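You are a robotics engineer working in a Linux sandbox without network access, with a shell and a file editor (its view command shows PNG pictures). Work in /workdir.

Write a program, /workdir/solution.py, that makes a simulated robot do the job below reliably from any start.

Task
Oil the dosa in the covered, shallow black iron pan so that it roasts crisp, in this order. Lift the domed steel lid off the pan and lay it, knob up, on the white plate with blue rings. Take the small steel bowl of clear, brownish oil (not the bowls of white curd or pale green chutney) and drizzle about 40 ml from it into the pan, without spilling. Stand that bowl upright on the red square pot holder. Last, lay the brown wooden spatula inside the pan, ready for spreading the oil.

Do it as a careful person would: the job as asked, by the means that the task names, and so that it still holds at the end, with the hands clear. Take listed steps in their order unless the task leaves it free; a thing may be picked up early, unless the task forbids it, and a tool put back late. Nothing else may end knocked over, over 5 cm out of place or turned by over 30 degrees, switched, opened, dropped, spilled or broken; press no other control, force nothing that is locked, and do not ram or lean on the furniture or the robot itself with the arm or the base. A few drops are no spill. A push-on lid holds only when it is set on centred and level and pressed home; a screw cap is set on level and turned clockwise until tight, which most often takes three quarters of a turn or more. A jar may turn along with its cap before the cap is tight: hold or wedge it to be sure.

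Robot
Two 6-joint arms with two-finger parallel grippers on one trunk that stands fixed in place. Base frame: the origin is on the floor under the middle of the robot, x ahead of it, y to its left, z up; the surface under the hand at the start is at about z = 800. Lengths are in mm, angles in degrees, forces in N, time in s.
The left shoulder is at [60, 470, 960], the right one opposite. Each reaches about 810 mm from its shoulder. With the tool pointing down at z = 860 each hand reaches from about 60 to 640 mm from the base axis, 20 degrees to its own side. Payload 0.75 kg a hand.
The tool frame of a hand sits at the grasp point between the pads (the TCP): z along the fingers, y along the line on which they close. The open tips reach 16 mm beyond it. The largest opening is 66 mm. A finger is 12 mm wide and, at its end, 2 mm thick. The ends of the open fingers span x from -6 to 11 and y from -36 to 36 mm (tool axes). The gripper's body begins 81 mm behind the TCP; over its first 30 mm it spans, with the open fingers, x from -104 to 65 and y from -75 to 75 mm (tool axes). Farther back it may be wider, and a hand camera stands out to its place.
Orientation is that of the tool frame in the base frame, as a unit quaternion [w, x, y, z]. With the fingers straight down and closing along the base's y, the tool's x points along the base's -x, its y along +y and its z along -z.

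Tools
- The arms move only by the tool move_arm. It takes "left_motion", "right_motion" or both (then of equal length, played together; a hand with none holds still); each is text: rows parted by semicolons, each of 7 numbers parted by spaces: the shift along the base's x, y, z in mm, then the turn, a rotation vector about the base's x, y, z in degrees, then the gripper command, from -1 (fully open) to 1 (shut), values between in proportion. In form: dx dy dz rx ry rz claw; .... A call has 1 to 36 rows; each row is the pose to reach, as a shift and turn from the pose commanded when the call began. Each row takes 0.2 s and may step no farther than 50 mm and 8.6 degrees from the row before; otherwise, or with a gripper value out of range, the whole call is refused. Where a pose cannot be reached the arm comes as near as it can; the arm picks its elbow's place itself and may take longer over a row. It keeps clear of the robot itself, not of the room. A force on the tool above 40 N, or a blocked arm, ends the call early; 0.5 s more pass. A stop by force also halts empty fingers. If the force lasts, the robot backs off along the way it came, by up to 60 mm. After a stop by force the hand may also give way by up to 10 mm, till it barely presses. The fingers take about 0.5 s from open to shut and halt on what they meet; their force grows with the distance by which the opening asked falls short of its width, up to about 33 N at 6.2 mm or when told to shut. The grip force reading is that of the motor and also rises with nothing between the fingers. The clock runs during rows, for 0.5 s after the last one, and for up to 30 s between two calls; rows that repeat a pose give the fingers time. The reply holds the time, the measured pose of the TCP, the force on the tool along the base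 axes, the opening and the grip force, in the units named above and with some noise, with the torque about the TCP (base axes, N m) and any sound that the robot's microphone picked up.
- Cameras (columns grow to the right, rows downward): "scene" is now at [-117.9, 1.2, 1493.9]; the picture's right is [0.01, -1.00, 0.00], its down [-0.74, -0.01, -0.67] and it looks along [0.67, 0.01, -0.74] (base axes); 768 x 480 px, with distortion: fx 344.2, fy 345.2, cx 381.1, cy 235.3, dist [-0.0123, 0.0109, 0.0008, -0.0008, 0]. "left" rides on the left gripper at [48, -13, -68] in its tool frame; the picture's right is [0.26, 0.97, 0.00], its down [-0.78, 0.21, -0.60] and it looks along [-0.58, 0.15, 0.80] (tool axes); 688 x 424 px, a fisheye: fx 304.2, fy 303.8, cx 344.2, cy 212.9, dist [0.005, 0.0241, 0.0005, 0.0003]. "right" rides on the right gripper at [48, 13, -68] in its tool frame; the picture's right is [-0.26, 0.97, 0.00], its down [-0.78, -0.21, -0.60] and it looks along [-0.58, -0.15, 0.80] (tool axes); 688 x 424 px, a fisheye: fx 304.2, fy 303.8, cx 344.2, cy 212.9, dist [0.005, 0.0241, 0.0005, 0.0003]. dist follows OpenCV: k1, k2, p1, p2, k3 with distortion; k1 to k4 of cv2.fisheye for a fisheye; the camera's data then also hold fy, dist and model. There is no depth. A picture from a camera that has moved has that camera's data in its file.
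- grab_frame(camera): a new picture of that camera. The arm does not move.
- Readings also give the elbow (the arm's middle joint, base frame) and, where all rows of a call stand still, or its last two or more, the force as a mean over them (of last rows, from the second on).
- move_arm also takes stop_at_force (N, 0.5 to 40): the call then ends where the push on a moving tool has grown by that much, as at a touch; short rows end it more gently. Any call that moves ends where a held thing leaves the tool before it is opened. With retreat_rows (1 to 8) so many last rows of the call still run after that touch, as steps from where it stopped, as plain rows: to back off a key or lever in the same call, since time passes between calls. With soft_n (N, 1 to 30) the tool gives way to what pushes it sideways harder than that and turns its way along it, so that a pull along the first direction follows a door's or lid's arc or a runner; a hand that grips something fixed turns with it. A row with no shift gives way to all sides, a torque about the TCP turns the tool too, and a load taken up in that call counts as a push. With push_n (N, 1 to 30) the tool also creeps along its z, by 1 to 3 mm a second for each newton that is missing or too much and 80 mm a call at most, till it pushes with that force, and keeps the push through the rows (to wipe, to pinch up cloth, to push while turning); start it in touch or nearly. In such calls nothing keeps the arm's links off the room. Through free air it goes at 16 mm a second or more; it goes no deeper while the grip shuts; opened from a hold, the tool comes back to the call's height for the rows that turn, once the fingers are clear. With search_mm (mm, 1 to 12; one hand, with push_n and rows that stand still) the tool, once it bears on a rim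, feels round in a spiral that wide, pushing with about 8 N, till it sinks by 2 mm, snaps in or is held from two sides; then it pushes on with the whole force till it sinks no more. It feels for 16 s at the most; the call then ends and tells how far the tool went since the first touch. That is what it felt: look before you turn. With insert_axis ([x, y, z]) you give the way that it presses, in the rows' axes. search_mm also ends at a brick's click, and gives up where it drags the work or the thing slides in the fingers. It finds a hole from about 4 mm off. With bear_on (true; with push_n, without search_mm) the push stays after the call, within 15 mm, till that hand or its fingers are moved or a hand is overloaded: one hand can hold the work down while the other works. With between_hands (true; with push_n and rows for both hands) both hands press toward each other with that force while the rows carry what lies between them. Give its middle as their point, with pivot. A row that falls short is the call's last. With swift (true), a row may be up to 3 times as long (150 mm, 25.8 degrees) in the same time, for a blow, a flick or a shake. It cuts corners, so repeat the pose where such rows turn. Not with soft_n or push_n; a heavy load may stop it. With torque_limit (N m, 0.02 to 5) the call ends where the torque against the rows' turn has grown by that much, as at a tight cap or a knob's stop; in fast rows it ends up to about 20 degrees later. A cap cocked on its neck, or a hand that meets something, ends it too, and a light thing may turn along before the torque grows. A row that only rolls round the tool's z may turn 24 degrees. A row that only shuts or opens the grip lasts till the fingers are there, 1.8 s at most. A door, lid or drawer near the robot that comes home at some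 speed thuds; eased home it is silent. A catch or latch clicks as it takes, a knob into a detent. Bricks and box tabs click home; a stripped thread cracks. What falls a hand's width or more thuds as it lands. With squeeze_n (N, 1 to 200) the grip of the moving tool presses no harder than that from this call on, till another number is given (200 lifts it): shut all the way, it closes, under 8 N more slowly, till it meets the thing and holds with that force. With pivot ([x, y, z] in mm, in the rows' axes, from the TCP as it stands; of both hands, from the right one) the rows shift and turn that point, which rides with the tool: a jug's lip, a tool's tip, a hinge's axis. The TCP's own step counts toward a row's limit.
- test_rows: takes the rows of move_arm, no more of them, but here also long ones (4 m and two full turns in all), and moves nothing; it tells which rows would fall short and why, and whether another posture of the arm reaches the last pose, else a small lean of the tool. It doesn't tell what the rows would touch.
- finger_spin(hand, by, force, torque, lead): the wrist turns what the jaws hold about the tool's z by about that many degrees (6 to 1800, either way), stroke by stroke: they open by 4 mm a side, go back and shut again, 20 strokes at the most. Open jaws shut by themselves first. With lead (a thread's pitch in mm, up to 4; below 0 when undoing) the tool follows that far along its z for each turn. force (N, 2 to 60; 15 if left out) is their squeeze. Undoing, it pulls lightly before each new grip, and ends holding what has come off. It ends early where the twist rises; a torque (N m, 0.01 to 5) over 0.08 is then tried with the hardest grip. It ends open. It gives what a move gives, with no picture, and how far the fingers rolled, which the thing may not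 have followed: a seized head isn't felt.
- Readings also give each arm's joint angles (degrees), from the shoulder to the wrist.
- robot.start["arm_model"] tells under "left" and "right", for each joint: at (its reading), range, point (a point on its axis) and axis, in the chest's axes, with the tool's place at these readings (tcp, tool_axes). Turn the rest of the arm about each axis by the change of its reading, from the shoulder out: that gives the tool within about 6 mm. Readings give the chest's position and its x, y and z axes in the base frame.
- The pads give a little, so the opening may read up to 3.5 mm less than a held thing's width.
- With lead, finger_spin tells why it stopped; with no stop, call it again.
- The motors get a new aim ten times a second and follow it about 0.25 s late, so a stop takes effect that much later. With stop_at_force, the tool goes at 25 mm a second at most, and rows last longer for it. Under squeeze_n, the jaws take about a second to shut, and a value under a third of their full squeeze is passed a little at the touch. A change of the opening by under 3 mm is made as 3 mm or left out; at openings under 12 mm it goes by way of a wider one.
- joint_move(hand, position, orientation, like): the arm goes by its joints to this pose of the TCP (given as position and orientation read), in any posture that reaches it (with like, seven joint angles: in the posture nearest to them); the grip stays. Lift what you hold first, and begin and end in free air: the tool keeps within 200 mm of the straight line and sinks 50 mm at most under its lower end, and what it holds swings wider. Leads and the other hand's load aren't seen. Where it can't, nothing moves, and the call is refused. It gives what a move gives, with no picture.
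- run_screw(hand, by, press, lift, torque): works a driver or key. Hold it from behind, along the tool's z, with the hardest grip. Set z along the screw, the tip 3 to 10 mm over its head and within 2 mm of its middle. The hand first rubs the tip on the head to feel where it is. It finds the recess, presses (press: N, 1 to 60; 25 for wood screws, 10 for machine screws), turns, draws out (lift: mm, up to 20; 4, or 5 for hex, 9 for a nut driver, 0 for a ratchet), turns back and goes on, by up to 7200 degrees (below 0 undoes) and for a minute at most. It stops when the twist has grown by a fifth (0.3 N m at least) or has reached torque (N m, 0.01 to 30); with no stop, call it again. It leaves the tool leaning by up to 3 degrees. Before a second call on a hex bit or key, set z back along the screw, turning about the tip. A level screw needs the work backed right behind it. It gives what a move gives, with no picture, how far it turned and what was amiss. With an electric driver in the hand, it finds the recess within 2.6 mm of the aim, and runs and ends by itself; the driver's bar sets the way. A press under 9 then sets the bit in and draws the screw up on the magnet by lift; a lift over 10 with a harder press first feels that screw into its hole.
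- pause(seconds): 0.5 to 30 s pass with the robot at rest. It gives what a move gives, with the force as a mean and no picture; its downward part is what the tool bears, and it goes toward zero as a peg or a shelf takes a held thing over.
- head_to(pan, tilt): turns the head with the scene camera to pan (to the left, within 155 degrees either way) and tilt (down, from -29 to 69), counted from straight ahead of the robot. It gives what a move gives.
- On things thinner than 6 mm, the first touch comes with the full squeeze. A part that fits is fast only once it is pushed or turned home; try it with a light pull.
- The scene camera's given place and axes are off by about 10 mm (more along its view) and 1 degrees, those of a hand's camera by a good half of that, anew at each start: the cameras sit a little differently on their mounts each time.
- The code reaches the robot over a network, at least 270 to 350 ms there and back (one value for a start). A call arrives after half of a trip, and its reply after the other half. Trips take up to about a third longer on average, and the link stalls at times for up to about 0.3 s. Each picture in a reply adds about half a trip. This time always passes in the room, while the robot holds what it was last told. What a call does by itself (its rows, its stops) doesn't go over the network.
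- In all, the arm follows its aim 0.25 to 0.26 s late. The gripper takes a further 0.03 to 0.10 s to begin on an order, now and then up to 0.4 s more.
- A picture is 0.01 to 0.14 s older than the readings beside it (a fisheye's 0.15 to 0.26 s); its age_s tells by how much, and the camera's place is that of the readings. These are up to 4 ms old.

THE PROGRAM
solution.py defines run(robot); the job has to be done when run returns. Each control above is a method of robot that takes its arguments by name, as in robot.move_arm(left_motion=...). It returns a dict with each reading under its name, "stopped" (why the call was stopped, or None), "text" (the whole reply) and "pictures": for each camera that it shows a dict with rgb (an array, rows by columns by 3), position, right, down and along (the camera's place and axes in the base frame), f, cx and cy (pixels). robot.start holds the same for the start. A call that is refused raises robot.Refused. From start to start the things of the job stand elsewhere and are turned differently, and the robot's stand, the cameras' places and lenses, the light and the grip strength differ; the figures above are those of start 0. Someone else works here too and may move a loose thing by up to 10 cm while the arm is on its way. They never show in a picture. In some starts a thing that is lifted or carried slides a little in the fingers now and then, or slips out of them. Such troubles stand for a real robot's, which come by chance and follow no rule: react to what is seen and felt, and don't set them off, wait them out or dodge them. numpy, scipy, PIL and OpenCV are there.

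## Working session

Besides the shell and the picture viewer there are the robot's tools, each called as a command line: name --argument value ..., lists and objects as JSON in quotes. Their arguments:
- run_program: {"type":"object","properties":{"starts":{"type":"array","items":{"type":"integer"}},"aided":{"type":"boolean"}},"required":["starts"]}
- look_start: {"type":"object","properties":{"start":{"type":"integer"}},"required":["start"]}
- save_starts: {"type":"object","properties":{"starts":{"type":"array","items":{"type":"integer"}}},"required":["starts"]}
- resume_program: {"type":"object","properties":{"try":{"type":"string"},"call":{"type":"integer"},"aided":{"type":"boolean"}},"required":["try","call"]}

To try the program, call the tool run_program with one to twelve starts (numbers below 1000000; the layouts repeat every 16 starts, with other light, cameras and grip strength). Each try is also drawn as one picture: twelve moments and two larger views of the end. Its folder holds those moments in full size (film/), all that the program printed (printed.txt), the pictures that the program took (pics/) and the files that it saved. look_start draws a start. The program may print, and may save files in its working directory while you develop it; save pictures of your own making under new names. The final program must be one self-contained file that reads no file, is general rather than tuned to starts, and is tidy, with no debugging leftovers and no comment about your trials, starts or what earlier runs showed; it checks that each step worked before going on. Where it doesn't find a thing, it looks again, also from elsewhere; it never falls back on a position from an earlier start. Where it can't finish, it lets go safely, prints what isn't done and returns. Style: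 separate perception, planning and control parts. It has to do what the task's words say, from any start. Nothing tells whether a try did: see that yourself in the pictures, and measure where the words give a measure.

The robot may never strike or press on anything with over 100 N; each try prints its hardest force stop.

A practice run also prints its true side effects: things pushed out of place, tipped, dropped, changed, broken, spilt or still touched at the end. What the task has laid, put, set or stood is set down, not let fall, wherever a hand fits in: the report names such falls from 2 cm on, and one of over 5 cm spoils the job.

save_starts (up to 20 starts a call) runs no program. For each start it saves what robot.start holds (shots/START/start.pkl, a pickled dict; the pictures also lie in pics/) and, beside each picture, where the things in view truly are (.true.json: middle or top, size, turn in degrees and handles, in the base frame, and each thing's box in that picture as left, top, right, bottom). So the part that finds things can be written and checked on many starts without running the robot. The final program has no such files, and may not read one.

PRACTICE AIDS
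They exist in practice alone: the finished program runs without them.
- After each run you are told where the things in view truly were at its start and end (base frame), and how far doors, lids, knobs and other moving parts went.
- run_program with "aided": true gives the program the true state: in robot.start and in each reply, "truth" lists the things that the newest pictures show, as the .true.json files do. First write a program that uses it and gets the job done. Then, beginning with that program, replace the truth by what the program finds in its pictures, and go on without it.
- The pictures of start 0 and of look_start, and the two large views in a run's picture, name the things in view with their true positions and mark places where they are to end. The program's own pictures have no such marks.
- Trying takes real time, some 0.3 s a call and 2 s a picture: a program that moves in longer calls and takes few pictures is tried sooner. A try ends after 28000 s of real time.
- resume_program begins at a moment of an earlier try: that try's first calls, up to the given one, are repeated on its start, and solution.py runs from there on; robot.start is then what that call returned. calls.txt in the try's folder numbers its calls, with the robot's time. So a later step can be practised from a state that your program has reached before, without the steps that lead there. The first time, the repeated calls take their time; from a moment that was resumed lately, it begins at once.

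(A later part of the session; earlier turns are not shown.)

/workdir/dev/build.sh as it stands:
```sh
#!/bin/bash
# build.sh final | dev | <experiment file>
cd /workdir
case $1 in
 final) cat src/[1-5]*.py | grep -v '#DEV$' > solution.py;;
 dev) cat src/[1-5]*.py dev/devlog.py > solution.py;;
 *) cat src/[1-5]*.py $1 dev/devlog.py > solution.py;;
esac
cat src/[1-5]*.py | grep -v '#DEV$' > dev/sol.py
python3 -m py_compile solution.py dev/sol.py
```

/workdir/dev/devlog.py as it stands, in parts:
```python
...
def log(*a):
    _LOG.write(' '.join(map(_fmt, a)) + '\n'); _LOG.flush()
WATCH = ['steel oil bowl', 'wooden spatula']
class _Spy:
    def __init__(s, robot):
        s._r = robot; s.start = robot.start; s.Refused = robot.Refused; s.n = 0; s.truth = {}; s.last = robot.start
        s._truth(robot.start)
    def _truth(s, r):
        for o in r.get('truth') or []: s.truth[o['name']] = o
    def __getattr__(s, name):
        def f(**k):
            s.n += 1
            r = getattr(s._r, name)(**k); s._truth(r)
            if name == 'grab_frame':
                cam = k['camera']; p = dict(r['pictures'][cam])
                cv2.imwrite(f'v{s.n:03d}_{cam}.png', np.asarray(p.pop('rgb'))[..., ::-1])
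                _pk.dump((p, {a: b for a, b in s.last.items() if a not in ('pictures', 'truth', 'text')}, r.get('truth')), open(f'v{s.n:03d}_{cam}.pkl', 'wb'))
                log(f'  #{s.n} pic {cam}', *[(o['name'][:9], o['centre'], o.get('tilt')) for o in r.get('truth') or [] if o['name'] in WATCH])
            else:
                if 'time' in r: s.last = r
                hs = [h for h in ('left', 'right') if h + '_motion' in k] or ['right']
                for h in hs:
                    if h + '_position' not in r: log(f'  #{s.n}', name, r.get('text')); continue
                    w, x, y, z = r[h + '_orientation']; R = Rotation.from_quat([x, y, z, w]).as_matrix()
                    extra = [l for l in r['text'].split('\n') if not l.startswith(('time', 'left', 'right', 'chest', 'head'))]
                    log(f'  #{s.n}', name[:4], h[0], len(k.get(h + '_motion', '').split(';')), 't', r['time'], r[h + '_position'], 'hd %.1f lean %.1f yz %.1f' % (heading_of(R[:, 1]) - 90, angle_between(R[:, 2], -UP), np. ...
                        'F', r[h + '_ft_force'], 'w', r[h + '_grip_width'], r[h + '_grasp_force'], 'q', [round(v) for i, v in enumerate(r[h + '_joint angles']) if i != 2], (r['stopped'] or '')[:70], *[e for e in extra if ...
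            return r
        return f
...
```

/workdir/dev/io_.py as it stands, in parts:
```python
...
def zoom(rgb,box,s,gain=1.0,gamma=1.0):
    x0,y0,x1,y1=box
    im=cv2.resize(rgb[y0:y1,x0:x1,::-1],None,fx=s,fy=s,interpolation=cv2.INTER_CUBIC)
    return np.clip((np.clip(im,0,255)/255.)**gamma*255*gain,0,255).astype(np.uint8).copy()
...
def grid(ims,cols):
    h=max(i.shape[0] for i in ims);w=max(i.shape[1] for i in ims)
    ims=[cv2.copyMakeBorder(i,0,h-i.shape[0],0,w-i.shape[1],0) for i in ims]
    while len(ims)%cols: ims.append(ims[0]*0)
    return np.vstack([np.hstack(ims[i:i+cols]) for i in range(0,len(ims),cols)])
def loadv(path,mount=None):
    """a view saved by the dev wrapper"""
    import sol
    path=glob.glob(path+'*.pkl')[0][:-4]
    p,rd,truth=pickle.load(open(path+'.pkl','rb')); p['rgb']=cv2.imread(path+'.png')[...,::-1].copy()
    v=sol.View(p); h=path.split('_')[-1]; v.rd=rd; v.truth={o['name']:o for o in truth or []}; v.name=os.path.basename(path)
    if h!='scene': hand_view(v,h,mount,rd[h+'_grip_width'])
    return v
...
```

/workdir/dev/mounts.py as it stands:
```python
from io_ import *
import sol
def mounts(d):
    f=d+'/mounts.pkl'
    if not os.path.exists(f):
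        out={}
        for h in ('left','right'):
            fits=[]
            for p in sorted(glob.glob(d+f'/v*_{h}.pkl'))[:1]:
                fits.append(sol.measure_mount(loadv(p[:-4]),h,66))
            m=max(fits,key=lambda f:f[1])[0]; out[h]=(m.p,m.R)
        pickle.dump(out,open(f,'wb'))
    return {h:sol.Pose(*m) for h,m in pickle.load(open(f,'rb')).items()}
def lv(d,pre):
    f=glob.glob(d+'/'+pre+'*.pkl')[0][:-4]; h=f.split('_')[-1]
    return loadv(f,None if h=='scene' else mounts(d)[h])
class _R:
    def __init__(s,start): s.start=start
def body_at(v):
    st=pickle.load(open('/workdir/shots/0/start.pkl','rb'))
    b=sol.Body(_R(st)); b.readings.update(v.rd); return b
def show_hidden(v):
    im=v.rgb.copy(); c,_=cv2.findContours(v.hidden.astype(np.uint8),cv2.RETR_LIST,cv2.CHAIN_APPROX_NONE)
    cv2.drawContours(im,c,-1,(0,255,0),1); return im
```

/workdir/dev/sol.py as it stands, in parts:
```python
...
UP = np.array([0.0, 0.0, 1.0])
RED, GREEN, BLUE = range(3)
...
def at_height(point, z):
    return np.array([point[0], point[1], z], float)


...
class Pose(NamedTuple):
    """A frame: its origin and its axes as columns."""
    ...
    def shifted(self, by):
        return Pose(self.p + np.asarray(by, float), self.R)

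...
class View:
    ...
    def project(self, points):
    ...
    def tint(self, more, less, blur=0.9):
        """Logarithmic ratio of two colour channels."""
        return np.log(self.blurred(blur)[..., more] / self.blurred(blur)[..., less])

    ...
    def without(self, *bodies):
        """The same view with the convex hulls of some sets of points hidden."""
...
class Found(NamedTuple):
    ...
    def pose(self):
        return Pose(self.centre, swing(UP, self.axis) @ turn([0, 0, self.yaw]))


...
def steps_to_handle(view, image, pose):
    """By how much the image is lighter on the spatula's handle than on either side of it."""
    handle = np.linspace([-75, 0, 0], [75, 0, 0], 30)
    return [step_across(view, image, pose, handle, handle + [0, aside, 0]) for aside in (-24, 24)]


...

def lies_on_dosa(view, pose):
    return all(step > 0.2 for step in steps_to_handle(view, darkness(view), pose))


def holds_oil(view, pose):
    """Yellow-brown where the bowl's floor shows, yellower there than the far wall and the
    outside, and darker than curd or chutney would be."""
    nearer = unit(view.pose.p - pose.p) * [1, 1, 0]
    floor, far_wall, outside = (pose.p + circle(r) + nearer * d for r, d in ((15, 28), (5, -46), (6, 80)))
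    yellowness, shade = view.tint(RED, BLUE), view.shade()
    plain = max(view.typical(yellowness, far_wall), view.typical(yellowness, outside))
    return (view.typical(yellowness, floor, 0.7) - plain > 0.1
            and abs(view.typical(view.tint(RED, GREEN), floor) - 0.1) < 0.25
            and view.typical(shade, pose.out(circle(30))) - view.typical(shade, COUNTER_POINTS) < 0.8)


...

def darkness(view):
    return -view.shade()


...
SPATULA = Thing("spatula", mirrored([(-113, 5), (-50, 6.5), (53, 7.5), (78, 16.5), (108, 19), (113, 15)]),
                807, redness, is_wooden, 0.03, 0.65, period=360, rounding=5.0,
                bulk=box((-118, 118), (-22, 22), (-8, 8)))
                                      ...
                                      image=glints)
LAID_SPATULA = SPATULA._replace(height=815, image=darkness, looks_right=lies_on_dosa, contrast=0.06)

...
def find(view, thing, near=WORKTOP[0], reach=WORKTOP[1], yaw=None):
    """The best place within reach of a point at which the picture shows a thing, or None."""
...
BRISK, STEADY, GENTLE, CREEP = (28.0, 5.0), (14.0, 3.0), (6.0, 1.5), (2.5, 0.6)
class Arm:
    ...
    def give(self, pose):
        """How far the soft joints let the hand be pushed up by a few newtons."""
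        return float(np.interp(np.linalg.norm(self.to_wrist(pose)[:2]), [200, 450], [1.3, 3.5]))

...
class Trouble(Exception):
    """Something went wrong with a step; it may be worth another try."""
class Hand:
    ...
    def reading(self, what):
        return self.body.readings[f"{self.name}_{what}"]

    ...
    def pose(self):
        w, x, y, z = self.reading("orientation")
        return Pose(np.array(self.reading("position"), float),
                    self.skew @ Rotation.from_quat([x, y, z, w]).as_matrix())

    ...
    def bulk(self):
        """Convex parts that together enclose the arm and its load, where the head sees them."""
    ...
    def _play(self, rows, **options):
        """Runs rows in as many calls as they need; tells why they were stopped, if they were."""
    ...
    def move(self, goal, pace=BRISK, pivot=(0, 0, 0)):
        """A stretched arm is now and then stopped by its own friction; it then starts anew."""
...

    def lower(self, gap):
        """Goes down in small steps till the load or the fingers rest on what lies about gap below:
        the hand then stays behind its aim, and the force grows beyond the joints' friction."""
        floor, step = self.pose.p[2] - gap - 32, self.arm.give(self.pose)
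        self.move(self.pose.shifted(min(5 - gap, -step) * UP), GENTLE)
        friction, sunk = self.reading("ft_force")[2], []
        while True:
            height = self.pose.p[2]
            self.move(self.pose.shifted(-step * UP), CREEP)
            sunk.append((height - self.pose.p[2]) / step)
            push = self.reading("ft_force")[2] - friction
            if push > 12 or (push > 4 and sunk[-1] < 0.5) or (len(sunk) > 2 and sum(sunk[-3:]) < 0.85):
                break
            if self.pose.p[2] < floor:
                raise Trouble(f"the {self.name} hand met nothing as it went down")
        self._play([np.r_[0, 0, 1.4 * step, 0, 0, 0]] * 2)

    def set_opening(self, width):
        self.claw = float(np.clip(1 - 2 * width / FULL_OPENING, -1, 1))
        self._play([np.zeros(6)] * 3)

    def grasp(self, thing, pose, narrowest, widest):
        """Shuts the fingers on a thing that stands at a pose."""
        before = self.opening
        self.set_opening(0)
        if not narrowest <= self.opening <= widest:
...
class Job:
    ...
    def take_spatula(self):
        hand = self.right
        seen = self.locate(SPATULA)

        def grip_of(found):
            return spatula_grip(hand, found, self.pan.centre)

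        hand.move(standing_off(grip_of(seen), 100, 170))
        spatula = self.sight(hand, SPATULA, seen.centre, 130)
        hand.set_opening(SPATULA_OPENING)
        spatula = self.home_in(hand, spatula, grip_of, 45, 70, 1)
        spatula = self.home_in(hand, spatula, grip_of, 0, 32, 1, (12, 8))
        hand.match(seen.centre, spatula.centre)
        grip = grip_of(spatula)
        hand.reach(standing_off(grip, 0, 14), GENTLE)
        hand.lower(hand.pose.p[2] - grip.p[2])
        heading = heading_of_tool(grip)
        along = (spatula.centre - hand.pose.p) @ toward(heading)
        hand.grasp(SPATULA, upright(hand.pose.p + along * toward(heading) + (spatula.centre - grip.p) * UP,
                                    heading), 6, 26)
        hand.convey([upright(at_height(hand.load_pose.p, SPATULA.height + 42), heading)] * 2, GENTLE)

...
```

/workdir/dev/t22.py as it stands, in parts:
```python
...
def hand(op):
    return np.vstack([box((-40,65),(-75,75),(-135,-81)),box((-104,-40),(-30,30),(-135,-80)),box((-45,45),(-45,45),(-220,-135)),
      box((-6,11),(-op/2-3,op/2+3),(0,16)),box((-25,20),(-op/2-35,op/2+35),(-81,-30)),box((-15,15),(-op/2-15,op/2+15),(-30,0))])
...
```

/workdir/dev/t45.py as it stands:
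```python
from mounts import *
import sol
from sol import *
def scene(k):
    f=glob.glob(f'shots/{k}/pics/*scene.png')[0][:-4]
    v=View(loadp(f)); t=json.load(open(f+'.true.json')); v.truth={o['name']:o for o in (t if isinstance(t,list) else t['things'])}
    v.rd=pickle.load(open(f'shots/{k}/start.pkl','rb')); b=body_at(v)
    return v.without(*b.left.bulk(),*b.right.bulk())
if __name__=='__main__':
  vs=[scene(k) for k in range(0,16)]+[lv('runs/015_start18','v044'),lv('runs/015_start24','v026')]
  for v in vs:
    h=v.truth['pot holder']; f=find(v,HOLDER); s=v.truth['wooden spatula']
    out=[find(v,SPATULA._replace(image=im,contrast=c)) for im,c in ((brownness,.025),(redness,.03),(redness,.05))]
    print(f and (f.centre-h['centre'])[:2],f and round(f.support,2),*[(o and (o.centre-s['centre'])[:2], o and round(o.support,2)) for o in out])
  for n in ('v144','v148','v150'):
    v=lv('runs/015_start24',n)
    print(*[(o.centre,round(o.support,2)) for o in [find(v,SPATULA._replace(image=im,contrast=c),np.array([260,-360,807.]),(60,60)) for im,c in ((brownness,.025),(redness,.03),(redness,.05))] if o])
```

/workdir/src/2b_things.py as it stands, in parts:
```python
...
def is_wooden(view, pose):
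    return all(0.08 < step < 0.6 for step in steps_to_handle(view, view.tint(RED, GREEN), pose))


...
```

View /workdir/runs/016_start24/film.png

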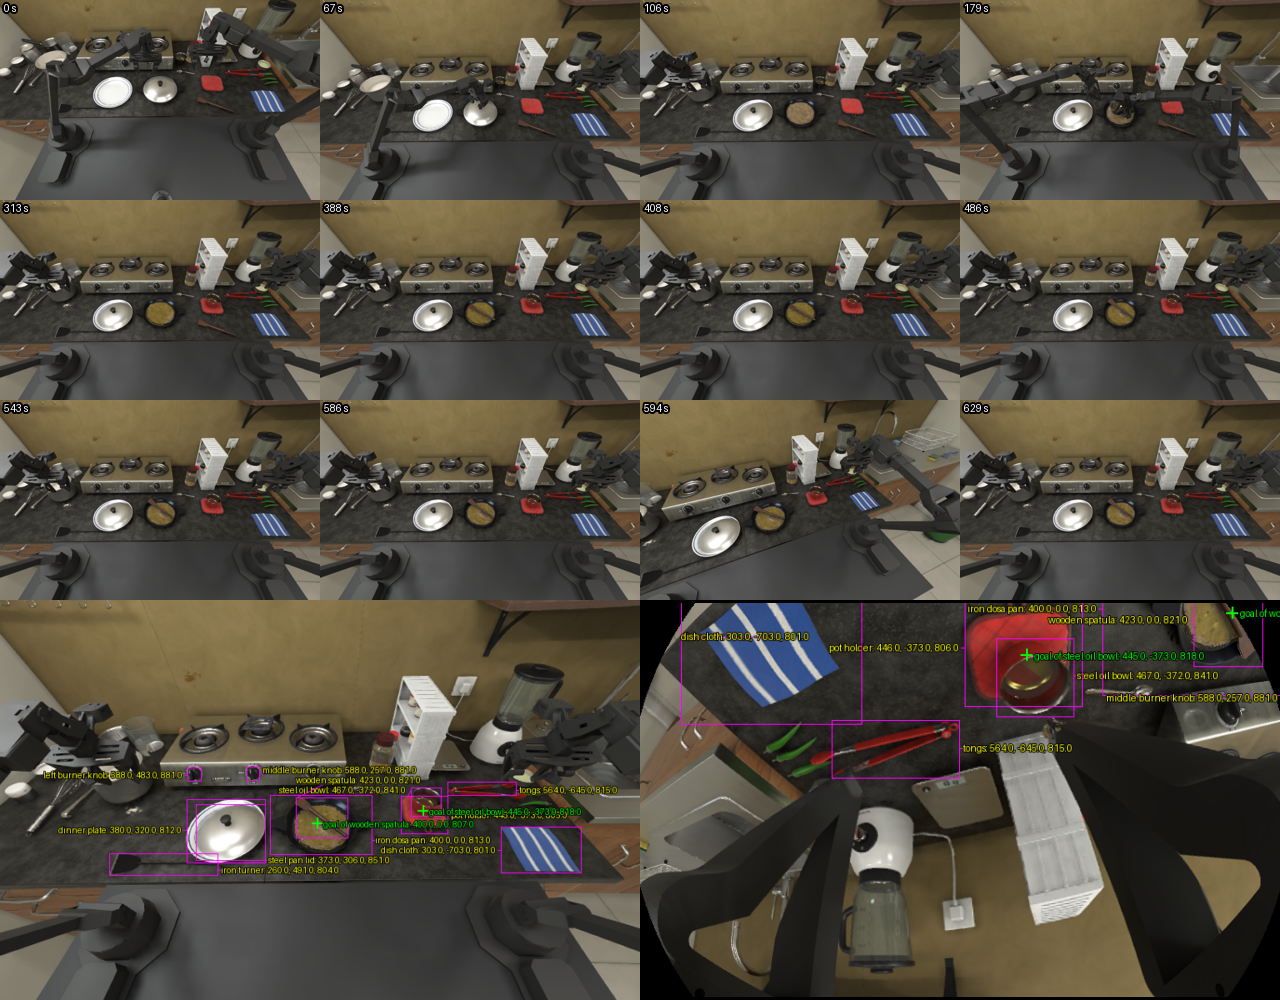

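```bash
cd /workdir && grep -n "TROUBLE\|stopped in" runs/016_start23/log.txt runs/016_start24/log.txt | cut -c1-260; n=$(grep -n "located spatula" runs/016_start23/log.txt | head -1 | cut -d: -f1); sed -n "$n,+95p" runs/016_start23/log.txt | sed 's/ q \[[^]]*\]//; s/  */ /g; s/stops so far.*//; s/(.steel oil.[^)]*)//' | cut -c1-150
```

```text
runs/016_start23/log.txt:187:  #153 move r 3 t 302.5 [264.7, -413.4, 817.4] hd -254.4 lean 15.8 yz -0.8 F [0.0, 2.1, -4.6] w 29.7 0.0 q [1, -1, 148, 25, 39, -125] stopped in row 1 (right hand): the force on the tool passed its limit  stops so far: 1, the harde
runs/016_start23/log.txt:189:TROUBLE the fingers missed the spatula
runs/016_start23/log.txt:216:  #176 move r 3 t 347.2 [259.4, -416.8, 817.5] hd -255.6 lean 17.0 yz -0.3 F [-0.3, 0.6, 2.5] w 33.2 0.1 q [-1, -2, 149, 26, 40, -127] stopped in row 1 (right hand): the force on the tool passed its limit  stops so far: 2, the hard
runs/016_start23/log.txt:218:TROUBLE the fingers missed the spatula
runs/016_start23/log.txt:284:TROUBLE the spatula is not where it was seen
runs/016_start23/log.txt:301:TROUBLE the spatula is not where it was seen
runs/016_start24/log.txt:211:  #175 move r 3 t 352.4 [263.3, -349.8, 818.0] hd 66.5 lean 19.2 yz -1.9 F [0.3, -1.9, 1.6] w 13.4 31.7 q [20, -6, 155, 38, 20, -82] stopped in row 1 (right hand): the force on the tool passed its limit  stops so far: 1, the hardes
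runs/016_start24/log.txt:304:TROUBLE the spatula is not where it was seen
runs/016_start24/log.txt:321:TROUBLE the spatula is not where it was seen
runs/016_start24/log.txt:338:TROUBLE the spatula is not where it was seen
located spatula <[ 278.8 -438.5 807. ] tilt [-0. 0.1] sup 1.00 yaw 104>
 #135 move r 22 t 277.9 [300.6, -529.7, 990.9] hd -256.7 lean 15.7 yz -0.9 F [-9.8, 4.5, -3.7] w 65.6 0.0 
 #136 pic right  ('wooden sp', [271.0, -416.0, 807.0], 0)
sighted spatula <[ 254.9 -417.4 810.7] tilt [-0.1 -0.5] sup 0.75 yaw 106>
 #137 pic scene  ('wooden sp', [271.0, -416.0, 807.0], 0)
 #138 move r 3 t 281.6 [301.5, -530.4, 990.9] hd -256.7 lean 15.6 yz -1.0 F [-8.5, 5.3, -4.7] w 39.7 0.1 
 #139 move r 11 t 284.7 [265.7, -457.1, 893.6] hd -253.3 lean 15.1 yz -1.3 F [1.6, -2.8, 7.0] w 39.7 0.0 
 #140 pic right  ('wooden sp', [271.0, -416.0, 807.0], 0)
homing spatula <[ 263.3 -417.9 804.5] tilt [ 0.5 -1.6] sup 0.76 yaw 107>
 #141 move r 2 t 287.1 [272.1, -454.2, 884.6] hd -253.1 lean 16.0 yz -0.9 F [-12.0, 1.4, -0.2] w 39.7 0.0 
 #142 pic right  ('wooden sp', [271.0, -416.0, 807.0], 0)
homing spatula <[ 263.8 -419. 806.6] tilt [ 0.4 -0.9] sup 0.79 yaw 107>
 #143 move r 5 t 290.2 [263.6, -415.0, 852.3] hd -252.8 lean 15.5 yz -1.8 F [3.2, -1.6, 8.1] w 39.7 0.1 
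 #144 pic right  ('wooden sp', [271.0, -416.0, 807.0], 0)
homing spatula <[ 268. -419.5 806.2] tilt [ 0.8 -0.9] sup 0.82 yaw 107>
 #145 move r 5 t 292.9 [267.2, -413.3, 831.8] hd -253.1 lean 15.4 yz -1.2 F [2.2, -1.2, 7.7] w 39.7 0.0 
 #146 move r 3 t 294.3 [267.1, -413.0, 822.8] hd -253.1 lean 15.5 yz -1.3 F [4.1, -1.4, 7.1] w 39.7 0.2 
 #147 move r 2 t 295.5 [267.0, -412.9, 821.4] hd -253.0 lean 15.6 yz -1.3 F [2.2, -0.1, 6.9] w 39.7 0.1 
 #148 move r 2 t 296.7 [267.0, -413.1, 820.3] hd -252.9 lean 15.5 yz -1.3 F [2.5, 0.0, 7.2] w 39.7 0.0 
 #149 move r 2 t 297.9 [267.0, -413.1, 818.8] hd -252.9 lean 15.6 yz -1.3 F [1.4, -0.1, 8.2] w 39.7 0.0 
 #150 move r 2 t 299.1 [267.2, -413.0, 817.7] hd -252.9 lean 15.6 yz -1.4 F [3.5, -1.5, 15.5] w 40.0 0.4 
 #151 move r 2 t 300.3 [267.5, -413.1, 817.6] hd -253.1 lean 15.5 yz -1.6 F [1.4, -3.3, 27.1] w 40.2 1.9 
 #152 move r 2 t 301.5 [267.3, -413.2, 817.6] hd -253.2 lean 15.6 yz -1.5 F [1.5, -4.3, 14.1] w 39.7 0.4 
 #153 move r 3 t 302.5 [264.7, -413.4, 817.4] hd -254.4 lean 15.8 yz -0.8 F [0.0, 2.1, -4.6] w 29.7 0.0 stopped in row 1 (right hand): the force on th
 #154 move r 3 t 304.1 [263.7, -414.1, 817.7] hd -253.6 lean 15.6 yz -0.5 F [-0.8, 1.8, 1.2] w 39.7 0.0 
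TROUBLE the fingers missed the spatula
 #155 move r 10 t 306.9 [261.5, -414.5, 866.9] hd -252.9 lean 15.6 yz -0.2 F [-1.4, 0.8, -12.2] w 39.7 0.0 
 #156 move r 23 t 312.4 [306.7, -459.2, 1116.7] hd -0.2 lean 19.9 yz -3.8 F [-8.5, -2.2, -11.1] w 65.9 0.0 
 #157 pic scene  ('wooden sp', [265.0, -417.0, 807.0], 0)
followed pan with the dosa <[399.3 -12.9 806. ] tilt [-0.2 -0. ] sup 0.90 yaw 0>
 #158 pic scene  ('wooden sp', [265.0, -417.0, 807.0], 0)
located spatula <[ 272.9 -439.8 807. ] tilt [-0. 0.1] sup 1.00 yaw 102>
 #159 move r 22 t 323.7 [292.2, -531.6, 990.7] hd -258.0 lean 16.6 yz -1.1 F [-10.0, 5.1, -3.5] w 65.9 0.0 
 #160 pic right  ('wooden sp', [265.0, -417.0, 807.0], 0)
sighted spatula <[ 248.3 -418.1 807.2] tilt [ 0.4 -0.6] sup 0.74 yaw 105>
 #161 pic scene  ('wooden sp', [265.0, -417.0, 807.0], 0)
 #162 move r 3 t 327.4 [292.9, -532.0, 990.9] hd -258.0 lean 16.6 yz -1.1 F [-6.5, 4.3, -1.7] w 39.7 0.1 
 #163 move r 11 t 330.4 [259.4, -457.3, 889.4] hd -254.6 lean 15.9 yz -1.2 F [1.5, -1.3, 7.3] w 39.7 0.0 
 #164 pic right  ('wooden sp', [265.0, -417.0, 807.0], 0)
homing spatula <[ 257.8 -419.1 805.2] tilt [0.3 0.1] sup 0.77 yaw 105>
 #165 move r 6 t 333.6 [256.8, -413.4, 848.8] hd -254.7 lean 16.1 yz -1.2 F [2.9, -1.6, 8.6] w 39.7 0.0 
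 #166 pic right  ('wooden sp', [265.0, -417.0, 807.0], 0)
homing spatula <[ 262.7 -420.8 806.6] tilt [ 0.7 -0.1] sup 0.79 yaw 106>
 #167 move r 4 t 336.3 [261.2, -415.0, 831.1] hd -254.5 lean 16.6 yz -1.0 F [-0.3, -0.2, 6.2] w 39.7 0.0 
 #168 move r 3 t 337.7 [262.1, -415.7, 824.3] hd -254.4 lean 16.5 yz -0.8 F [3.7, 0.3, 8.0] w 39.7 0.1 
 #169 move r 2 t 338.9 [261.8, -415.6, 822.2] hd -254.3 lean 16.7 yz -0.8 F [3.4, 0.3, 7.7] w 39.7 0.1 
 #170 move r 2 t 340.1 [262.0, -415.4, 821.2] hd -254.3 lean 16.7 yz -0.8 F [3.1, 0.7, 7.8] w 39.7 0.1 
 #171 move r 2 t 341.3 [261.9, -415.5, 819.8] hd -254.4 lean 16.6 yz -0.8 F [2.5, -0.2, 7.4] w 39.7 0.0 
 #172 move r 2 t 342.5 [262.0, -415.6, 818.6] hd -254.4 lean 16.6 yz -0.8 F [3.1, 0.7, 7.8] w 39.7 0.0 
 #173 move r 2 t 343.7 [261.9, -415.6, 817.5] hd -254.5 lean 16.6 yz -0.9 F [0.0, -1.8, 17.0] w 40.0 0.9 
 #174 move r 2 t 344.9 [262.0, -415.7, 817.5] hd -254.5 lean 16.6 yz -0.9 F [-0.8, -2.4, 22.1] w 40.2 1.6 
 #175 move r 2 t 346.1 [261.9, -415.7, 817.4] hd -254.5 lean 16.7 yz -0.9 F [2.6, -2.2, 19.2] w 40.2 0.8 
 #176 move r 3 t 347.2 [259.4, -416.8, 817.5] hd -255.6 lean 17.0 yz -0.3 F [-0.3, 0.6, 2.5] w 33.2 0.1 stopped in row 1 (right hand): the force on th
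 #177 move r 3 t 348.8 [259.8, -416.5, 817.7] hd -254.9 lean 16.9 yz -0.5 F [3.7, 0.7, 1.2] w 39.7 0.1 
TROUBLE the fingers missed the spatula
 #178 move r 10 t 351.6 [256.3, -417.0, 866.6] hd -254.6 lean 17.0 yz -0.1 F [-0.6, 0.5, -12.0] w 40.2 0.1 
 #179 move r 23 t 357.0 [308.0, -458.7, 1116.7] hd 0.3 lean 19.2 yz -3.3 F [-7.9, -3.2, -11.2] w 65.9 0.0 
 #180 pic scene  ('wooden sp', [262.0, -417.0, 807.0], 0)
followed pan with the dosa <[398.2 -13.1 806. ] tilt [-0.2 -0.1] sup 0.92 yaw 0>
 #181 pic scene  ('wooden sp', [262.0, -417.0, 807.0], 0)
located spatula <[ 270. -440.9 807. ] tilt [-0. 0.1] sup 1.00 yaw 101>
 #182 move r 22 t 368.0 [287.8, -534.0, 990.6] hd -259.9 lean 17.1 yz -0.7 F [-2.9, 1.0, 1.0] w 65.9 0.0 
 #183 pic right  ('wooden sp', [262.0, -417.0, 807.0], 0)
sighted spatula <[ 246.4 -421.7 806.4] tilt [-0. -0.3] sup 0.71 yaw 103>
 #184 pic scene  ('wooden sp', [262.0, -417.0, 807.0], 0)
 #185 move r 3 t 371.8 [287.4, -533.8, 990.5] hd -259.8 lean 17.2 yz -0.6 F [-4.2, 1.7, 0.1] w 40.0 0.1 
 #186 move r 11 t 374.8 [255.5, -460.3, 889.7] hd -256.0 lean 16.3 yz -1.7 F [1.6, -0.9, 7.5] w 40.0 0.0 
 #187 pic right  ('wooden sp', [262.0, -417.0, 807.0], 0)
homing spatula <[ 254.4 -418.9 804. ] tilt [0.2 0.1] sup 0.72 yaw 104>
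 #188 move r 6 t 377.9 [254.1, -413.2, 846.8] hd -256.3 lean 16.8 yz -1.5 F [2.0, -2.0, 8.6] w 40.0 0.1 
 #189 pic right  ('wooden sp', [262.0, -417.0, 807.0], 0)
homing spatula <[ 259.6 -421.7 806.8] tilt [0.3 0.4] sup 0.79 yaw 104>
 #190 move r 4 t 380.6 [255.7, -416.8, 831.7] hd -256.3 lean 16.8 yz -0.4 F [-5.6, -0.5, 5.5] w 40.0 0.0 
 #191 move r 2 t 381.8 [257.2, -415.4, 832.2] hd -255.9 lean 16.5 yz -1.0 F [0.1, -1.1, -9.6] w 40.0 0.0 
 #192 move r 3 t 383.3 [260.6, -415.2, 825.7] hd -255.8 lean 16.4 yz -1.6 F [3.2, -0.5, 8.5] w 40.0 0.0 
 #193 move r 2 t 384.5 [261.1, -415.0, 823.8] hd -256.0 lean 16.3 yz -1.6 F [2.4, -1.4, 8.1] w 40.0 0.2 
 #194 move r 2 t 385.7 [260.6, -415.1, 822.5] hd -255.8 lean 16.4 yz -1.6 F [3.7, 0.0, 7.8] w 40.0 0.1 
 #195 move r 2 t 386.9 [260.6, -414.8, 821.4] hd -256.0 lean 16.4 yz -1.5 F [2.5, -2.4, 7.7] w 40.0 0.0 
 #196 move r 2 t 388.1 [260.0, -414.6, 820.3] hd -255.8 lean 16.4 yz -1.6 F [3.3, 0.5, 8.1] w 40.0 0.0 
 #197 move r 2 t 389.3 [260.3, -414.5, 818.2] hd -255.9 lean 16.3 yz -1.6 F [3.8, -1.4, 7.9] w 40.0 0.1 
 #198 move r 2 t 390.5 [260.3, -414.5, 818.0] hd -255.9 lean 16.3 yz -1.7 F [3.4, -4.0, 16.1] w 40.2 0.5 
 #199 move r 2 t 391.8 [260.1, -414.6, 818.0] hd -255.9 lean 16.3 yz -1.6 F [3.3, 0.6, 6.1] w 39.7 0.0 
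 #200 move r 3 t 393.4 [258.3, -415.3, 817.5] hd -255.7 lean 16.8 yz -1.3 F [-2.9, 1.2, 5.3] w 13.5 32.4 
 #201 move r 9 t 396.0 [257.6, -415.1, 859.5] hd -255.6 lean 16.7 yz -1.4 F [0.1, 0.3, -13.6] w 13.5 32.8 
 #202 move r 2 t 397.2 [258.1, -415.1, 859.8] hd -256.0 lean 16.7 yz -1.5 F [-2.1, 0.3, -8.4] w 13.5 33.0 
 #203 move r 5 t 399.1 [270.5, -374.0, 859.7] hd -260.7 lean 16.4 yz -1.0 F [-10.7, -3.8, 1.8] w 13.5 33.0 
 #204 move r 5 t 400.9 [287.1, -331.4, 859.2] hd -265.6 lean 16.8 yz -1.3 F [-11.2, -6.4, 2.9] w 13.5 33.3 
 #205 move r 5 t 402.7 [298.5, -287.5, 861.1] hd 89.1 lean 17.2 yz -1.8 F [-10.7, -7.2, 0.7] w 13.5 33.5 
 #206 move r 5 t 404.5 [313.3, -246.4, 860.1] hd 84.4 lean 17.2 yz -1.9 F [-10.3, -9.1, 2.0] w 13.5 33.0 
 #207 move r 5 t 406.3 [326.5, -203.1, 859.0] hd 79.3 lean 17.1 yz -1.6 F [-8.5, -8.7, 1.9] w 13.5 33.3 
 #208 move r 5 t 408.2 [341.3, -160.6, 860.1] hd 75.0 lean 17.7 yz -2.3 F [-10.2, -11.2, 0.0] w 13.5 32.6 
 #209 move r 5 t 410.0 [353.9, -117.2, 860.7] hd 69.3 lean 17.6 yz -2.0 F [-9.4, -12.3, -0.2] w 13.5 32.5 
 #210 move r 5 t 411.8 [369.9, -75.6, 857.9] hd 65.0 lean 18.0 yz -2.0 F [-11.2, -13.9, 0.3] w 13.5 33.2 
 #211 move r 5 t 413.6 [382.3, -32.8, 859.0] hd 59.8 lean 18.0 yz -2.2 F [-10.6, -18.1, -0.2] w 13.5 33.0 
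 #212 move r 5 t 415.4 [395.7, 8.9, 859.5] hd 55.2 lean 18.2 yz -1.9 F [-12.8, -19.9, -0.1] w 13.5 32.8 
 #213 move r 2 t 416.6 [395.8, 9.1, 860.4] hd 55.2 lean 18.2 yz -1.9 F [3.9, 4.7, -1.1] w 13.5 32.9 
```

```bash
cd /workdir && grep "pic" runs/016_start24/log.txt | sed 's/(.steel oil.[^)]*)//' | awk -F'#' '$2+0>176' | cut -c1-90 | head -12;  grep "pic" runs/016_start23/log.txt | sed 's/(.steel oil.[^)]*)//' | awk -F'#' '$2+0>210' | cut -c1-90 | head -8
```

```text
  #188 pic scene  ('wooden sp', [390.0, -5.0, 848.0], 1)
  #189 pic right  ('wooden sp', [390.0, -4.0, 849.0], 1)
  #192 pic right  ('wooden sp', [391.0, -2.0, 824.0], 5)
  #196 pic scene  ('wooden sp', [390.0, -6.0, 821.0], 6)
  #197 pic scene  ('wooden sp', [390.0, -6.0, 821.0], 6)
  #198 pic scene  ('wooden sp', [390.0, -6.0, 821.0], 6)
  #200 pic scene  ('wooden sp', [390.0, -6.0, 821.0], 6)
  #202 pic scene  ('wooden sp', [390.0, -6.0, 821.0], 6)
  #204 pic scene  ('wooden sp', [390.0, -6.0, 821.0], 6)
  #206 pic right  ('wooden sp', [390.0, -6.0, 821.0], 6)
  #208 pic right  ('wooden sp', [390.0, -6.0, 821.0], 6)
  #210 pic right  ('wooden sp', [390.0, -6.0, 821.0], 6)
  #214 pic scene  ('wooden sp', [394.0, 7.0, 850.0], 2)
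  #215 pic right  ('wooden sp', [394.0, 7.0, 850.0], 2)
  #217 pic right  ('wooden sp', [394.0, 7.0, 826.0], 2)
  #221 pic scene  ('wooden sp', [394.0, 6.0, 823.0], 3)
  #222 pic scene  ('wooden sp', [394.0, 6.0, 823.0], 3)
  #223 pic scene  ('wooden sp', [394.0, 6.0, 823.0], 3)
  #225 pic scene  ('wooden sp', [394.0, 6.0, 823.0], 3)
  #227 pic scene  ('wooden sp', [394.0, 6.0, 823.0], 3)
```

```bash
cd /workdir && cat > dev/t46.py <<'E'
from mounts import *
from sol import *
ims=[]
for d,ns in (('runs/016_start24',('v188','v196','v192')),('runs/016_start23',('v214','v221','v217'))):
    for n in ns:
        v=lv(d,n)
        if v.fisheye: ims.append(cv2.resize(v.rgb[...,::-1].astype(np.uint8),(688,424)))
        else:
            u=v.project(np.array([400,0,820.])).astype(int); ims.append(zoom(v.rgb.astype(np.uint8),(u[0]-70,u[1]-55,u[0]+70,u[1]+45),4.5,gamma=0.8))
cv2.imwrite('/tmp/m.png',np.vstack([np.hstack([cv2.copyMakeBorder(i,0,450-i.shape[0],0,0,0) for i in ims[k:k+3]]) for k in (0,3)]))
E
python3 -c "
import sys; sys.path.insert(0,'dev'); exec(open('dev/t46.py').read())"
```

```text
(no output)
```

View /tmp/m.png

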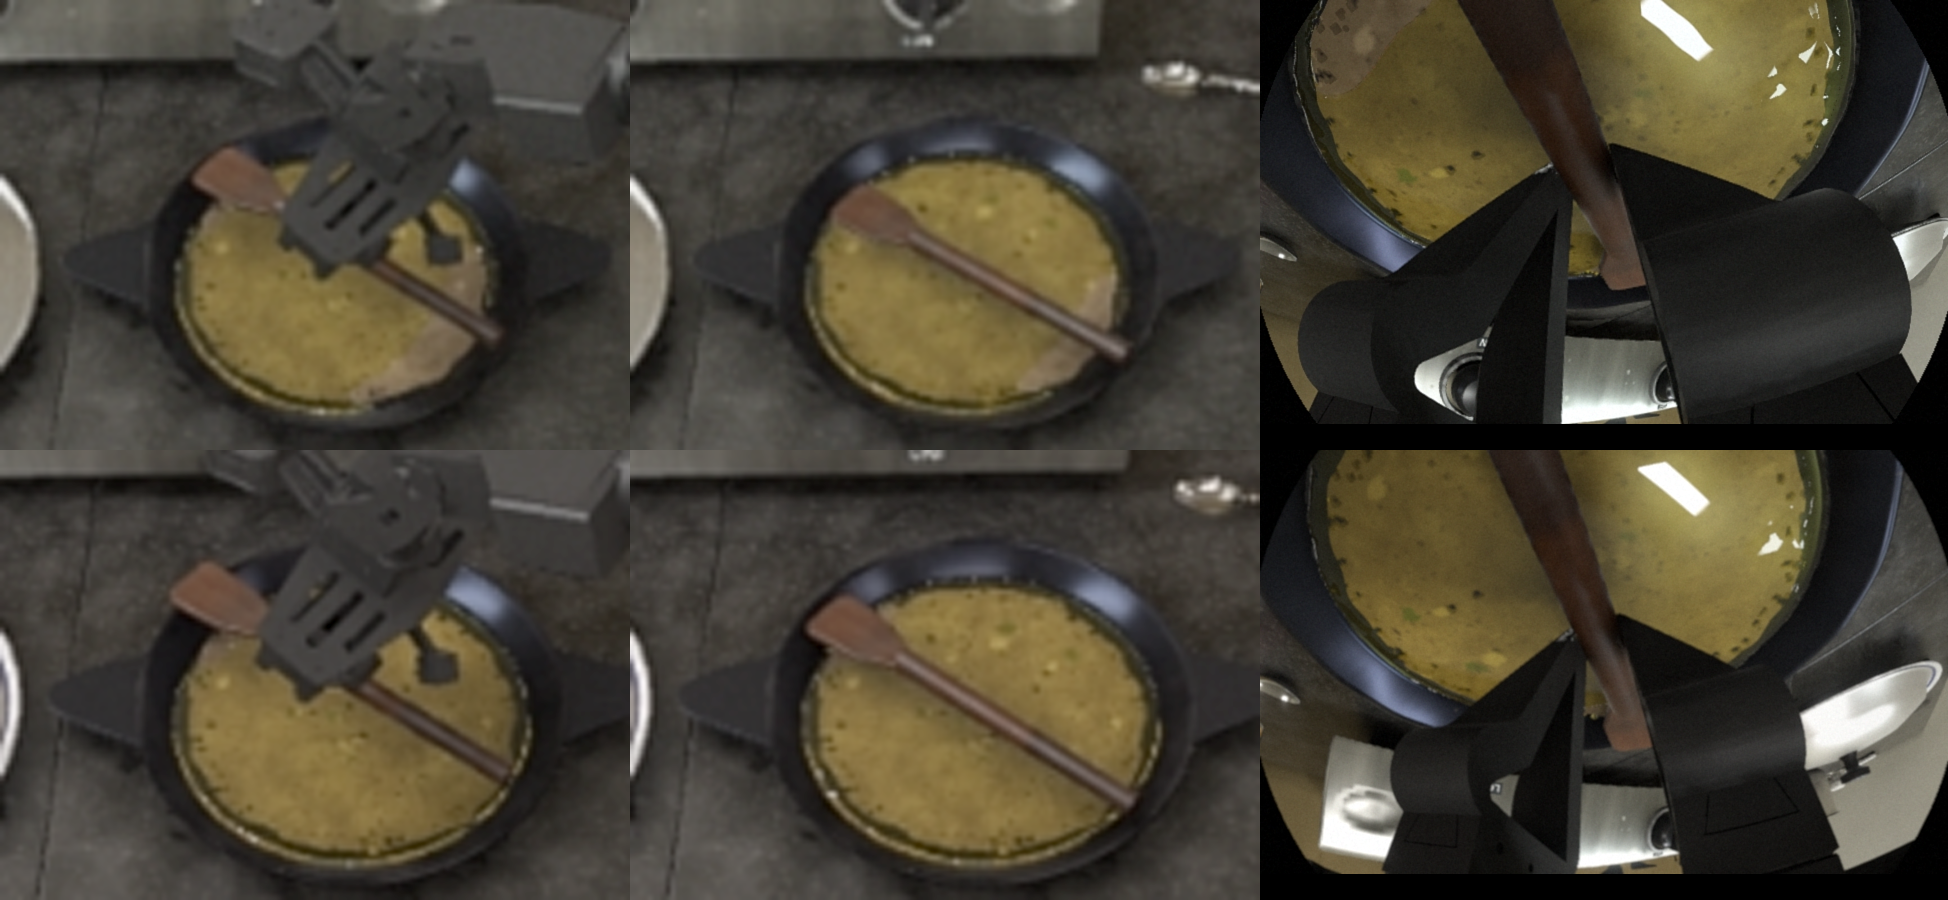

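```bash
cd /workdir && python3 - <<'E'
p='src/4_control.py'; s=open(p).read()
a=s.index('    def lower(self, gap):'); b=s.index('    def set_opening')
s=s[:a]+'''    def lower(self, gap):
        """Goes down in small steps till the load or the fingers rest on what lies about gap below:
        the hand then stays behind its aim, and the force grows beyond the joints' friction."""
        floor, step = self.pose.p[2] - gap - 32, self.arm.give(self.pose)
        self.move(self.pose.shifted(min(5 - gap, -step) * UP), GENTLE)
        friction, lags = self.reading("ft_force")[2], []
        while True:
            aim = self.pose.shifted(-step * UP)
            self.move(aim, CREEP)
            lags.append(self.pose.p[2] - aim.p[2])
            push = self.reading("ft_force")[2] - friction
            if push > 7 or (push > 4 and lags[-1] > 0.5 * step) or sum(lags[-3:]) > 2.15 * step:
                break
            if self.pose.p[2] < floor:
                raise Trouble(f"the {self.name} hand met nothing as it went down")
        self._play([np.r_[0, 0, max(0.8 * sum(lags[-3:]), step), 0, 0, 0]] * 2)

    def rise(self, by):
        """Lifts the hand just off what it touches."""
        height = self.pose.p[2] + by
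        for _ in range(5):
            if self.pose.p[2] < height - 0.7:
                self.move(Pose(at_height(self.pose.p, height), self.pose.R), CREEP)

'''+s[b:]
open(p,'w').write(s)
p='src/5_job.py'; s=open(p).read()
s=s.replace('''        hand.lower(hand.pose.p[2] - grip.p[2])
''','''        hand.lower(hand.pose.p[2] - grip.p[2])
        hand.rise(2.0)
''')
open(p,'w').write(s)
p='src/2b_things.py'; s=open(p).read()
a=s.index('def lies_on_dosa'); b=s.index('def holds_oil')
s=s[:a]+s[b:]
s=s.replace('''def darkness(view):''','''def brownness(view):
    return view.tint(RED, GREEN)


def darkness(view):''')
s=s.replace("LAID_SPATULA = SPATULA._replace(height=815, image=darkness, looks_right=lies_on_dosa, contrast=0.06)","LAID_SPATULA = SPATULA._replace(height=820, image=brownness, contrast=0.015, least_support=0.5)")
open(p,'w').write(s)
p='dev/devlog.py'; s=open(p).read()
s=s.replace("""        for o in r.get('truth') or []: s.truth[o['name']] = o
""","""        for o in r.get('truth') or []:
            old = s.truth.get(o['name']); s.truth[o['name']] = o
            if old and o['name'] in LOOSE and o['centre'][2] < LOOSE[o['name']] and old['centre'][2] < LOOSE[o['name']] and np.hypot(*np.subtract(o['centre'], old['centre'])[:2]) > 6:
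                log('MOVED', s.n, o['name'], old['centre'], o['centre'], old.get('yaw'), o.get('yaw'))
""")
s=s.replace("class _Spy:","LOOSE = {'steel pan lid': 856, 'dinner plate': 900, 'steel oil bowl': 834, 'iron dosa pan': 900, 'pot holder': 900, 'wooden spatula': 810, 'oil spoon': 900}\nclass _Spy:")
open(p,'w').write(s)
E
dev/build.sh dev
cat > dev/t47.py <<'E'
from mounts import *
from sol import *
for d,ns in (('runs/016_start24',('v188','v196','v200','v202','v208','v210')),('runs/016_start23',('v214','v221','v225'))):
    for n in ns:
        v=lv(d,n); c=np.array(v.truth['wooden spatula']['centre'],float)
        if not v.fisheye:
            b=body_at(v); v=v.without(*b.left.bulk(),*b.right.bulk())
        for con in (0.01,0.015,0.025):
            f=find(v,LAID_SPATULA._replace(height=c[2],contrast=con,least_support=0.1,looks_right=lambda v,p:True),c,(125,125))
            print(n,c,con,f and (f.centre,round(f.support,2),round(f.yaw),np.array(steps_to_handle(v,brownness(v),f.pose))*100))
E
python3 -c "
import sys; sys.path.insert(0,'dev'); exec(open('dev/t47.py').read())" | sed 's/array//g'
```

```text
v188 [390.  -5. 848.] 0.01 (([382.2, -14. , 848. ]), 0.86, 54, ([-0.8, -0.4]))
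v188 [390.  -5. 848.] 0.015 (([382.1, -13.9, 848. ]), 0.81, 54, ([-0.8, -0.4]))
v188 [390.  -5. 848.] 0.025 (([383.1, -14.3, 848. ]), 0.76, 55, ([-0.3,  0.1]))
v196 [390.  -6. 821.] 0.01 (([383.7, -17.6, 821. ]), 0.84, 55, ([4.2, 5.3]))
v196 [390.  -6. 821.] 0.015 (([383.6, -16.6, 821. ]), 0.82, 54, ([4.4, 5.2]))
v196 [390.  -6. 821.] 0.025 (([383.1, -16.1, 821. ]), 0.77, 54, ([4.6, 5.3]))
v200 [390.  -6. 821.] 0.01 (([376.6, -20.8, 821. ]), 0.76, 56, ([4.5, 5.6]))
v200 [390.  -6. 821.] 0.015 (([375.9, -20.1, 821. ]), 0.79, 55, ([4.4, 5.5]))
v200 [390.  -6. 821.] 0.025 (([375.3, -19. , 821. ]), 0.74, 54, ([4.7, 5.8]))
v202 [390.  -6. 821.] 0.01 (([389. , -12.6, 821. ]), 0.86, 54, ([5.4, 6.4]))
v202 [390.  -6. 821.] 0.015 (([388.9, -12.5, 821. ]), 0.82, 54, ([5.6, 6.5]))
v202 [390.  -6. 821.] 0.025 (([389.2, -12.3, 821. ]), 0.77, 54, ([5.3, 6.3]))
v208 [390.  -6. 821.] 0.01 (([387.7,   0.5, 823.3]), 0.9, 54, ([7.8, 9.6]))
v208 [390.  -6. 821.] 0.015 (([387.9,   0.6, 823. ]), 0.91, 54, ([7.9, 9.7]))
v208 [390.  -6. 821.] 0.025 (([388.1,   0.9, 822.1]), 0.89, 54, ([7.8, 9.6]))
v210 [390.  -6. 821.] 0.01 (([380.4, -20.8, 818.2]), 1.0, 50, ([11. , 10.7]))
v210 [390.  -6. 821.] 0.015 (([380.4, -20.8, 818.2]), 1.0, 50, ([11. , 10.7]))
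v210 [390.  -6. 821.] 0.025 (([380.9, -21.6, 819.2]), 0.93, 51, ([11.3, 10.6]))
v214 [394.   7. 850.] 0.01 (([397.4,  -9.2, 850. ]), 0.81, 52, ([-1.2, -1.3]))
v214 [394.   7. 850.] 0.015 (([397.2,  -9.2, 850. ]), 0.78, 52, ([-1.3, -1.3]))
v214 [394.   7. 850.] 0.025 (([397.,  -9., 850.]), 0.63, 52, ([-1.2, -1.2]))
v221 [394.   6. 823.] 0.01 (([396.7, -10.4, 823. ]), 0.83, 51, ([3.5, 4.9]))
v221 [394.   6. 823.] 0.015 (([396.7, -10.4, 823. ]), 0.82, 51, ([3.6, 4.9]))
v221 [394.   6. 823.] 0.025 (([396.9,  -9.8, 823. ]), 0.75, 51, ([3.5, 4.8]))
v225 [394.   6. 823.] 0.01 (([387.1, -10.4, 823. ]), 0.86, 51, ([3.2, 4.8]))
v225 [394.   6. 823.] 0.015 (([387.3, -10. , 823. ]), 0.83, 51, ([3.2, 4.8]))
v225 [394.   6. 823.] 0.025 (([387.4, -10. , 823. ]), 0.75, 51, ([3.2, 4.8]))
```

```bash
cd /workdir && python3 - <<'E'
p='src/2b_things.py'; s=open(p).read()
s=s.replace('''def brownness(view):
    return view.tint(RED, GREEN)
''','''def brownness(view):
    """Reddish but not yellowish: wood stands out from the oiled dosa as well as from the pan."""
    return view.tint(RED, GREEN) - 0.22 * view.tint(GREEN, BLUE)
''')
s=s.replace("steps_to_handle(view, view.tint(RED, GREEN), pose)","steps_to_handle(view, brownness(view), pose)")
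open(p,'w').write(s)
E
dev/build.sh dev; sed -i 's/for con in (0.01,0.015,0.025)/for con in (0.015,0.025)/' dev/t47.py
python3 -c "
import sys; sys.path.insert(0,'dev'); exec(open('dev/t47.py').read())
from t45 import *
for k in range(16):
    v=scene(k); s=v.truth['wooden spatula']; o=find(v,SPATULA); q=find(v,LAID_SPATULA._replace(height=807,contrast=0.02))
    print(k,o and ((o.centre-s['centre'])[:2],round(o.support,2),np.round(steps_to_handle(v,brownness(v),o.pose),2)*100), q and ((q.centre-s['centre'])[:2],round(q.support,2)))
" | sed 's/array//g'
```

```text
v188 [390.  -5. 848.] 0.015 (([382.2, -14. , 848. ]), 0.88, 54, ([2.6, 8.8]))
v188 [390.  -5. 848.] 0.025 (([382.8, -14. , 848. ]), 0.79, 55, ([2.8, 8.9]))
v196 [390.  -6. 821.] 0.015 (([383.3, -17.3, 821. ]), 0.9, 55, ([14.1, 14. ]))
v196 [390.  -6. 821.] 0.025 (([383.2, -17.2, 821. ]), 0.86, 55, ([14.1, 14. ]))
v200 [390.  -6. 821.] 0.015 (([375.9, -19.7, 821. ]), 0.89, 55, ([14.1, 14.4]))
v200 [390.  -6. 821.] 0.025 (([375.6, -19.8, 821. ]), 0.87, 55, ([14.1, 14.2]))
v202 [390.  -6. 821.] 0.015 (([390.1, -12.9, 821. ]), 0.94, 55, ([15.1, 15.3]))
v202 [390.  -6. 821.] 0.025 (([389.6, -12.9, 821. ]), 0.9, 55, ([15. , 15.2]))
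v208 [390.  -6. 821.] 0.015 (([387.8,   0.2, 822. ]), 0.92, 54, ([16.7, 18.2]))
v208 [390.  -6. 821.] 0.025 (([387.8,   0.2, 821.9]), 0.94, 54, ([16.7, 18.2]))
v210 [390.  -6. 821.] 0.015 (([380.5, -19.9, 817.7]), 1.0, 50, ([17.4, 18.6]))
v210 [390.  -6. 821.] 0.025 (([380.5, -19.9, 817.7]), 1.0, 50, ([17.4, 18.6]))
v214 [394.   7. 850.] 0.015 (([398.2,  -9.1, 850. ]), 0.83, 52, ([8.3, 8.3]))
v214 [394.   7. 850.] 0.025 (([398.1,  -9.1, 850. ]), 0.82, 52, ([8.3, 8.3]))
v221 [394.   6. 823.] 0.015 (([397.1, -10.5, 823. ]), 0.95, 52, ([13.5, 13.8]))
v221 [394.   6. 823.] 0.025 (([396.9, -10.8, 823. ]), 0.94, 52, ([13.5, 13.8]))
v225 [394.   6. 823.] 0.015 (([387.5, -10.3, 823. ]), 0.97, 52, ([13.4, 13.6]))
v225 [394.   6. 823.] 0.025 (([387.9,  -9.8, 823. ]), 0.96, 52, ([13.3, 13.6]))
0 (([ 3. , -3.8]), 0.95, ([19., 19.])) (([ 2.8, -3.9]), 0.79)
1 (([ 15. , -33.4]), 0.97, ([21., 21.])) (([ 13.9, -27.8]), 0.67)
2 (([-8.5,  2.2]), 1.0, ([20., 21.])) (([  -9.7, -275.7]), 0.97)
3 (([-6.5, 26.4]), 0.99, ([20., 20.])) (([ -28.3, -259.5]), 0.9)
4 (([ -5.3, -13.1]), 0.97, ([22., 22.])) (([ -6.4, -12.3]), 0.74)
5 (([23.5, -5.7]), 1.0, ([21., 22.])) (([   3.2, -385.1]), 0.97)
6 (([-7.1, -7.3]), 0.99, ([21., 21.])) (([-7.2, -6.5]), 0.87)
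7 (([4.5, 5.6]), 0.99, ([21., 21.])) (([  -9.6, -225.6]), 0.94)
8 (([12.3, -8.1]), 0.99, ([18., 17.])) (([  -3.6, -311. ]), 0.9)
9 (([  9.1, -15.5]), 0.96, ([22., 22.])) (([   0.1, -344.3]), 0.89)
10 (([ 7. , -1.1]), 1.0, ([21., 21.])) (([  21.8, -219.9]), 0.91)
11 (([-7.8, -5. ]), 0.99, ([19., 20.])) (([  -0.5, -302.8]), 0.87)
12 (([ 23. , -16.2]), 1.0, ([21., 21.])) (([  15.9, -309.7]), 0.95)
13 (([-13.5, -15.4]), 0.96, ([21., 21.])) (([   1.5, -220.1]), 0.95)
14 (([ -6.7, -20. ]), 0.93, ([20., 19.])) (([  -7.1, -251.9]), 0.96)
15 (([-18. ,  -9.4]), 1.0, ([20., 20.])) (([-18.6,  -8.4]), 0.91)
```

```bash
cd /workdir && cat > dev/t48.py <<'E'
from mounts import *
from sol import *
ims=[]
for d in ('runs/015_start18','runs/016_start24','runs/016_start23'):
    last=None; got=[]
    for f in sorted(glob.glob(d+'/v*scene.pkl')):
        v=loadv(f[:-4]); o=v.truth.get('steel oil bowl')
        if o and o['centre'][2]>850: got.append(v)
    for v in (got[0],got[1],[g for g in got if g.truth['steel oil bowl']['centre'][1]<-200][0]):
        c=np.array(v.truth['steel oil bowl']['centre'],float)+[0,0,31]; u=v.project(c).astype(int); bx=(u[0]-50,u[1]-40,u[0]+60,u[1]+50)
        b=body_at(v); w=v.without(*b.left.bulk(),*b.right.bulk())
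        ims.append(zoom(show_hidden(w).astype(np.uint8),bx,4.5,gamma=0.8))
cv2.imwrite('/tmp/m.png',grid(ims,3))
E
python3 -c "
import sys; sys.path.insert(0,'dev'); exec(open('dev/t48.py').read())"
```

```text
(no output)
```

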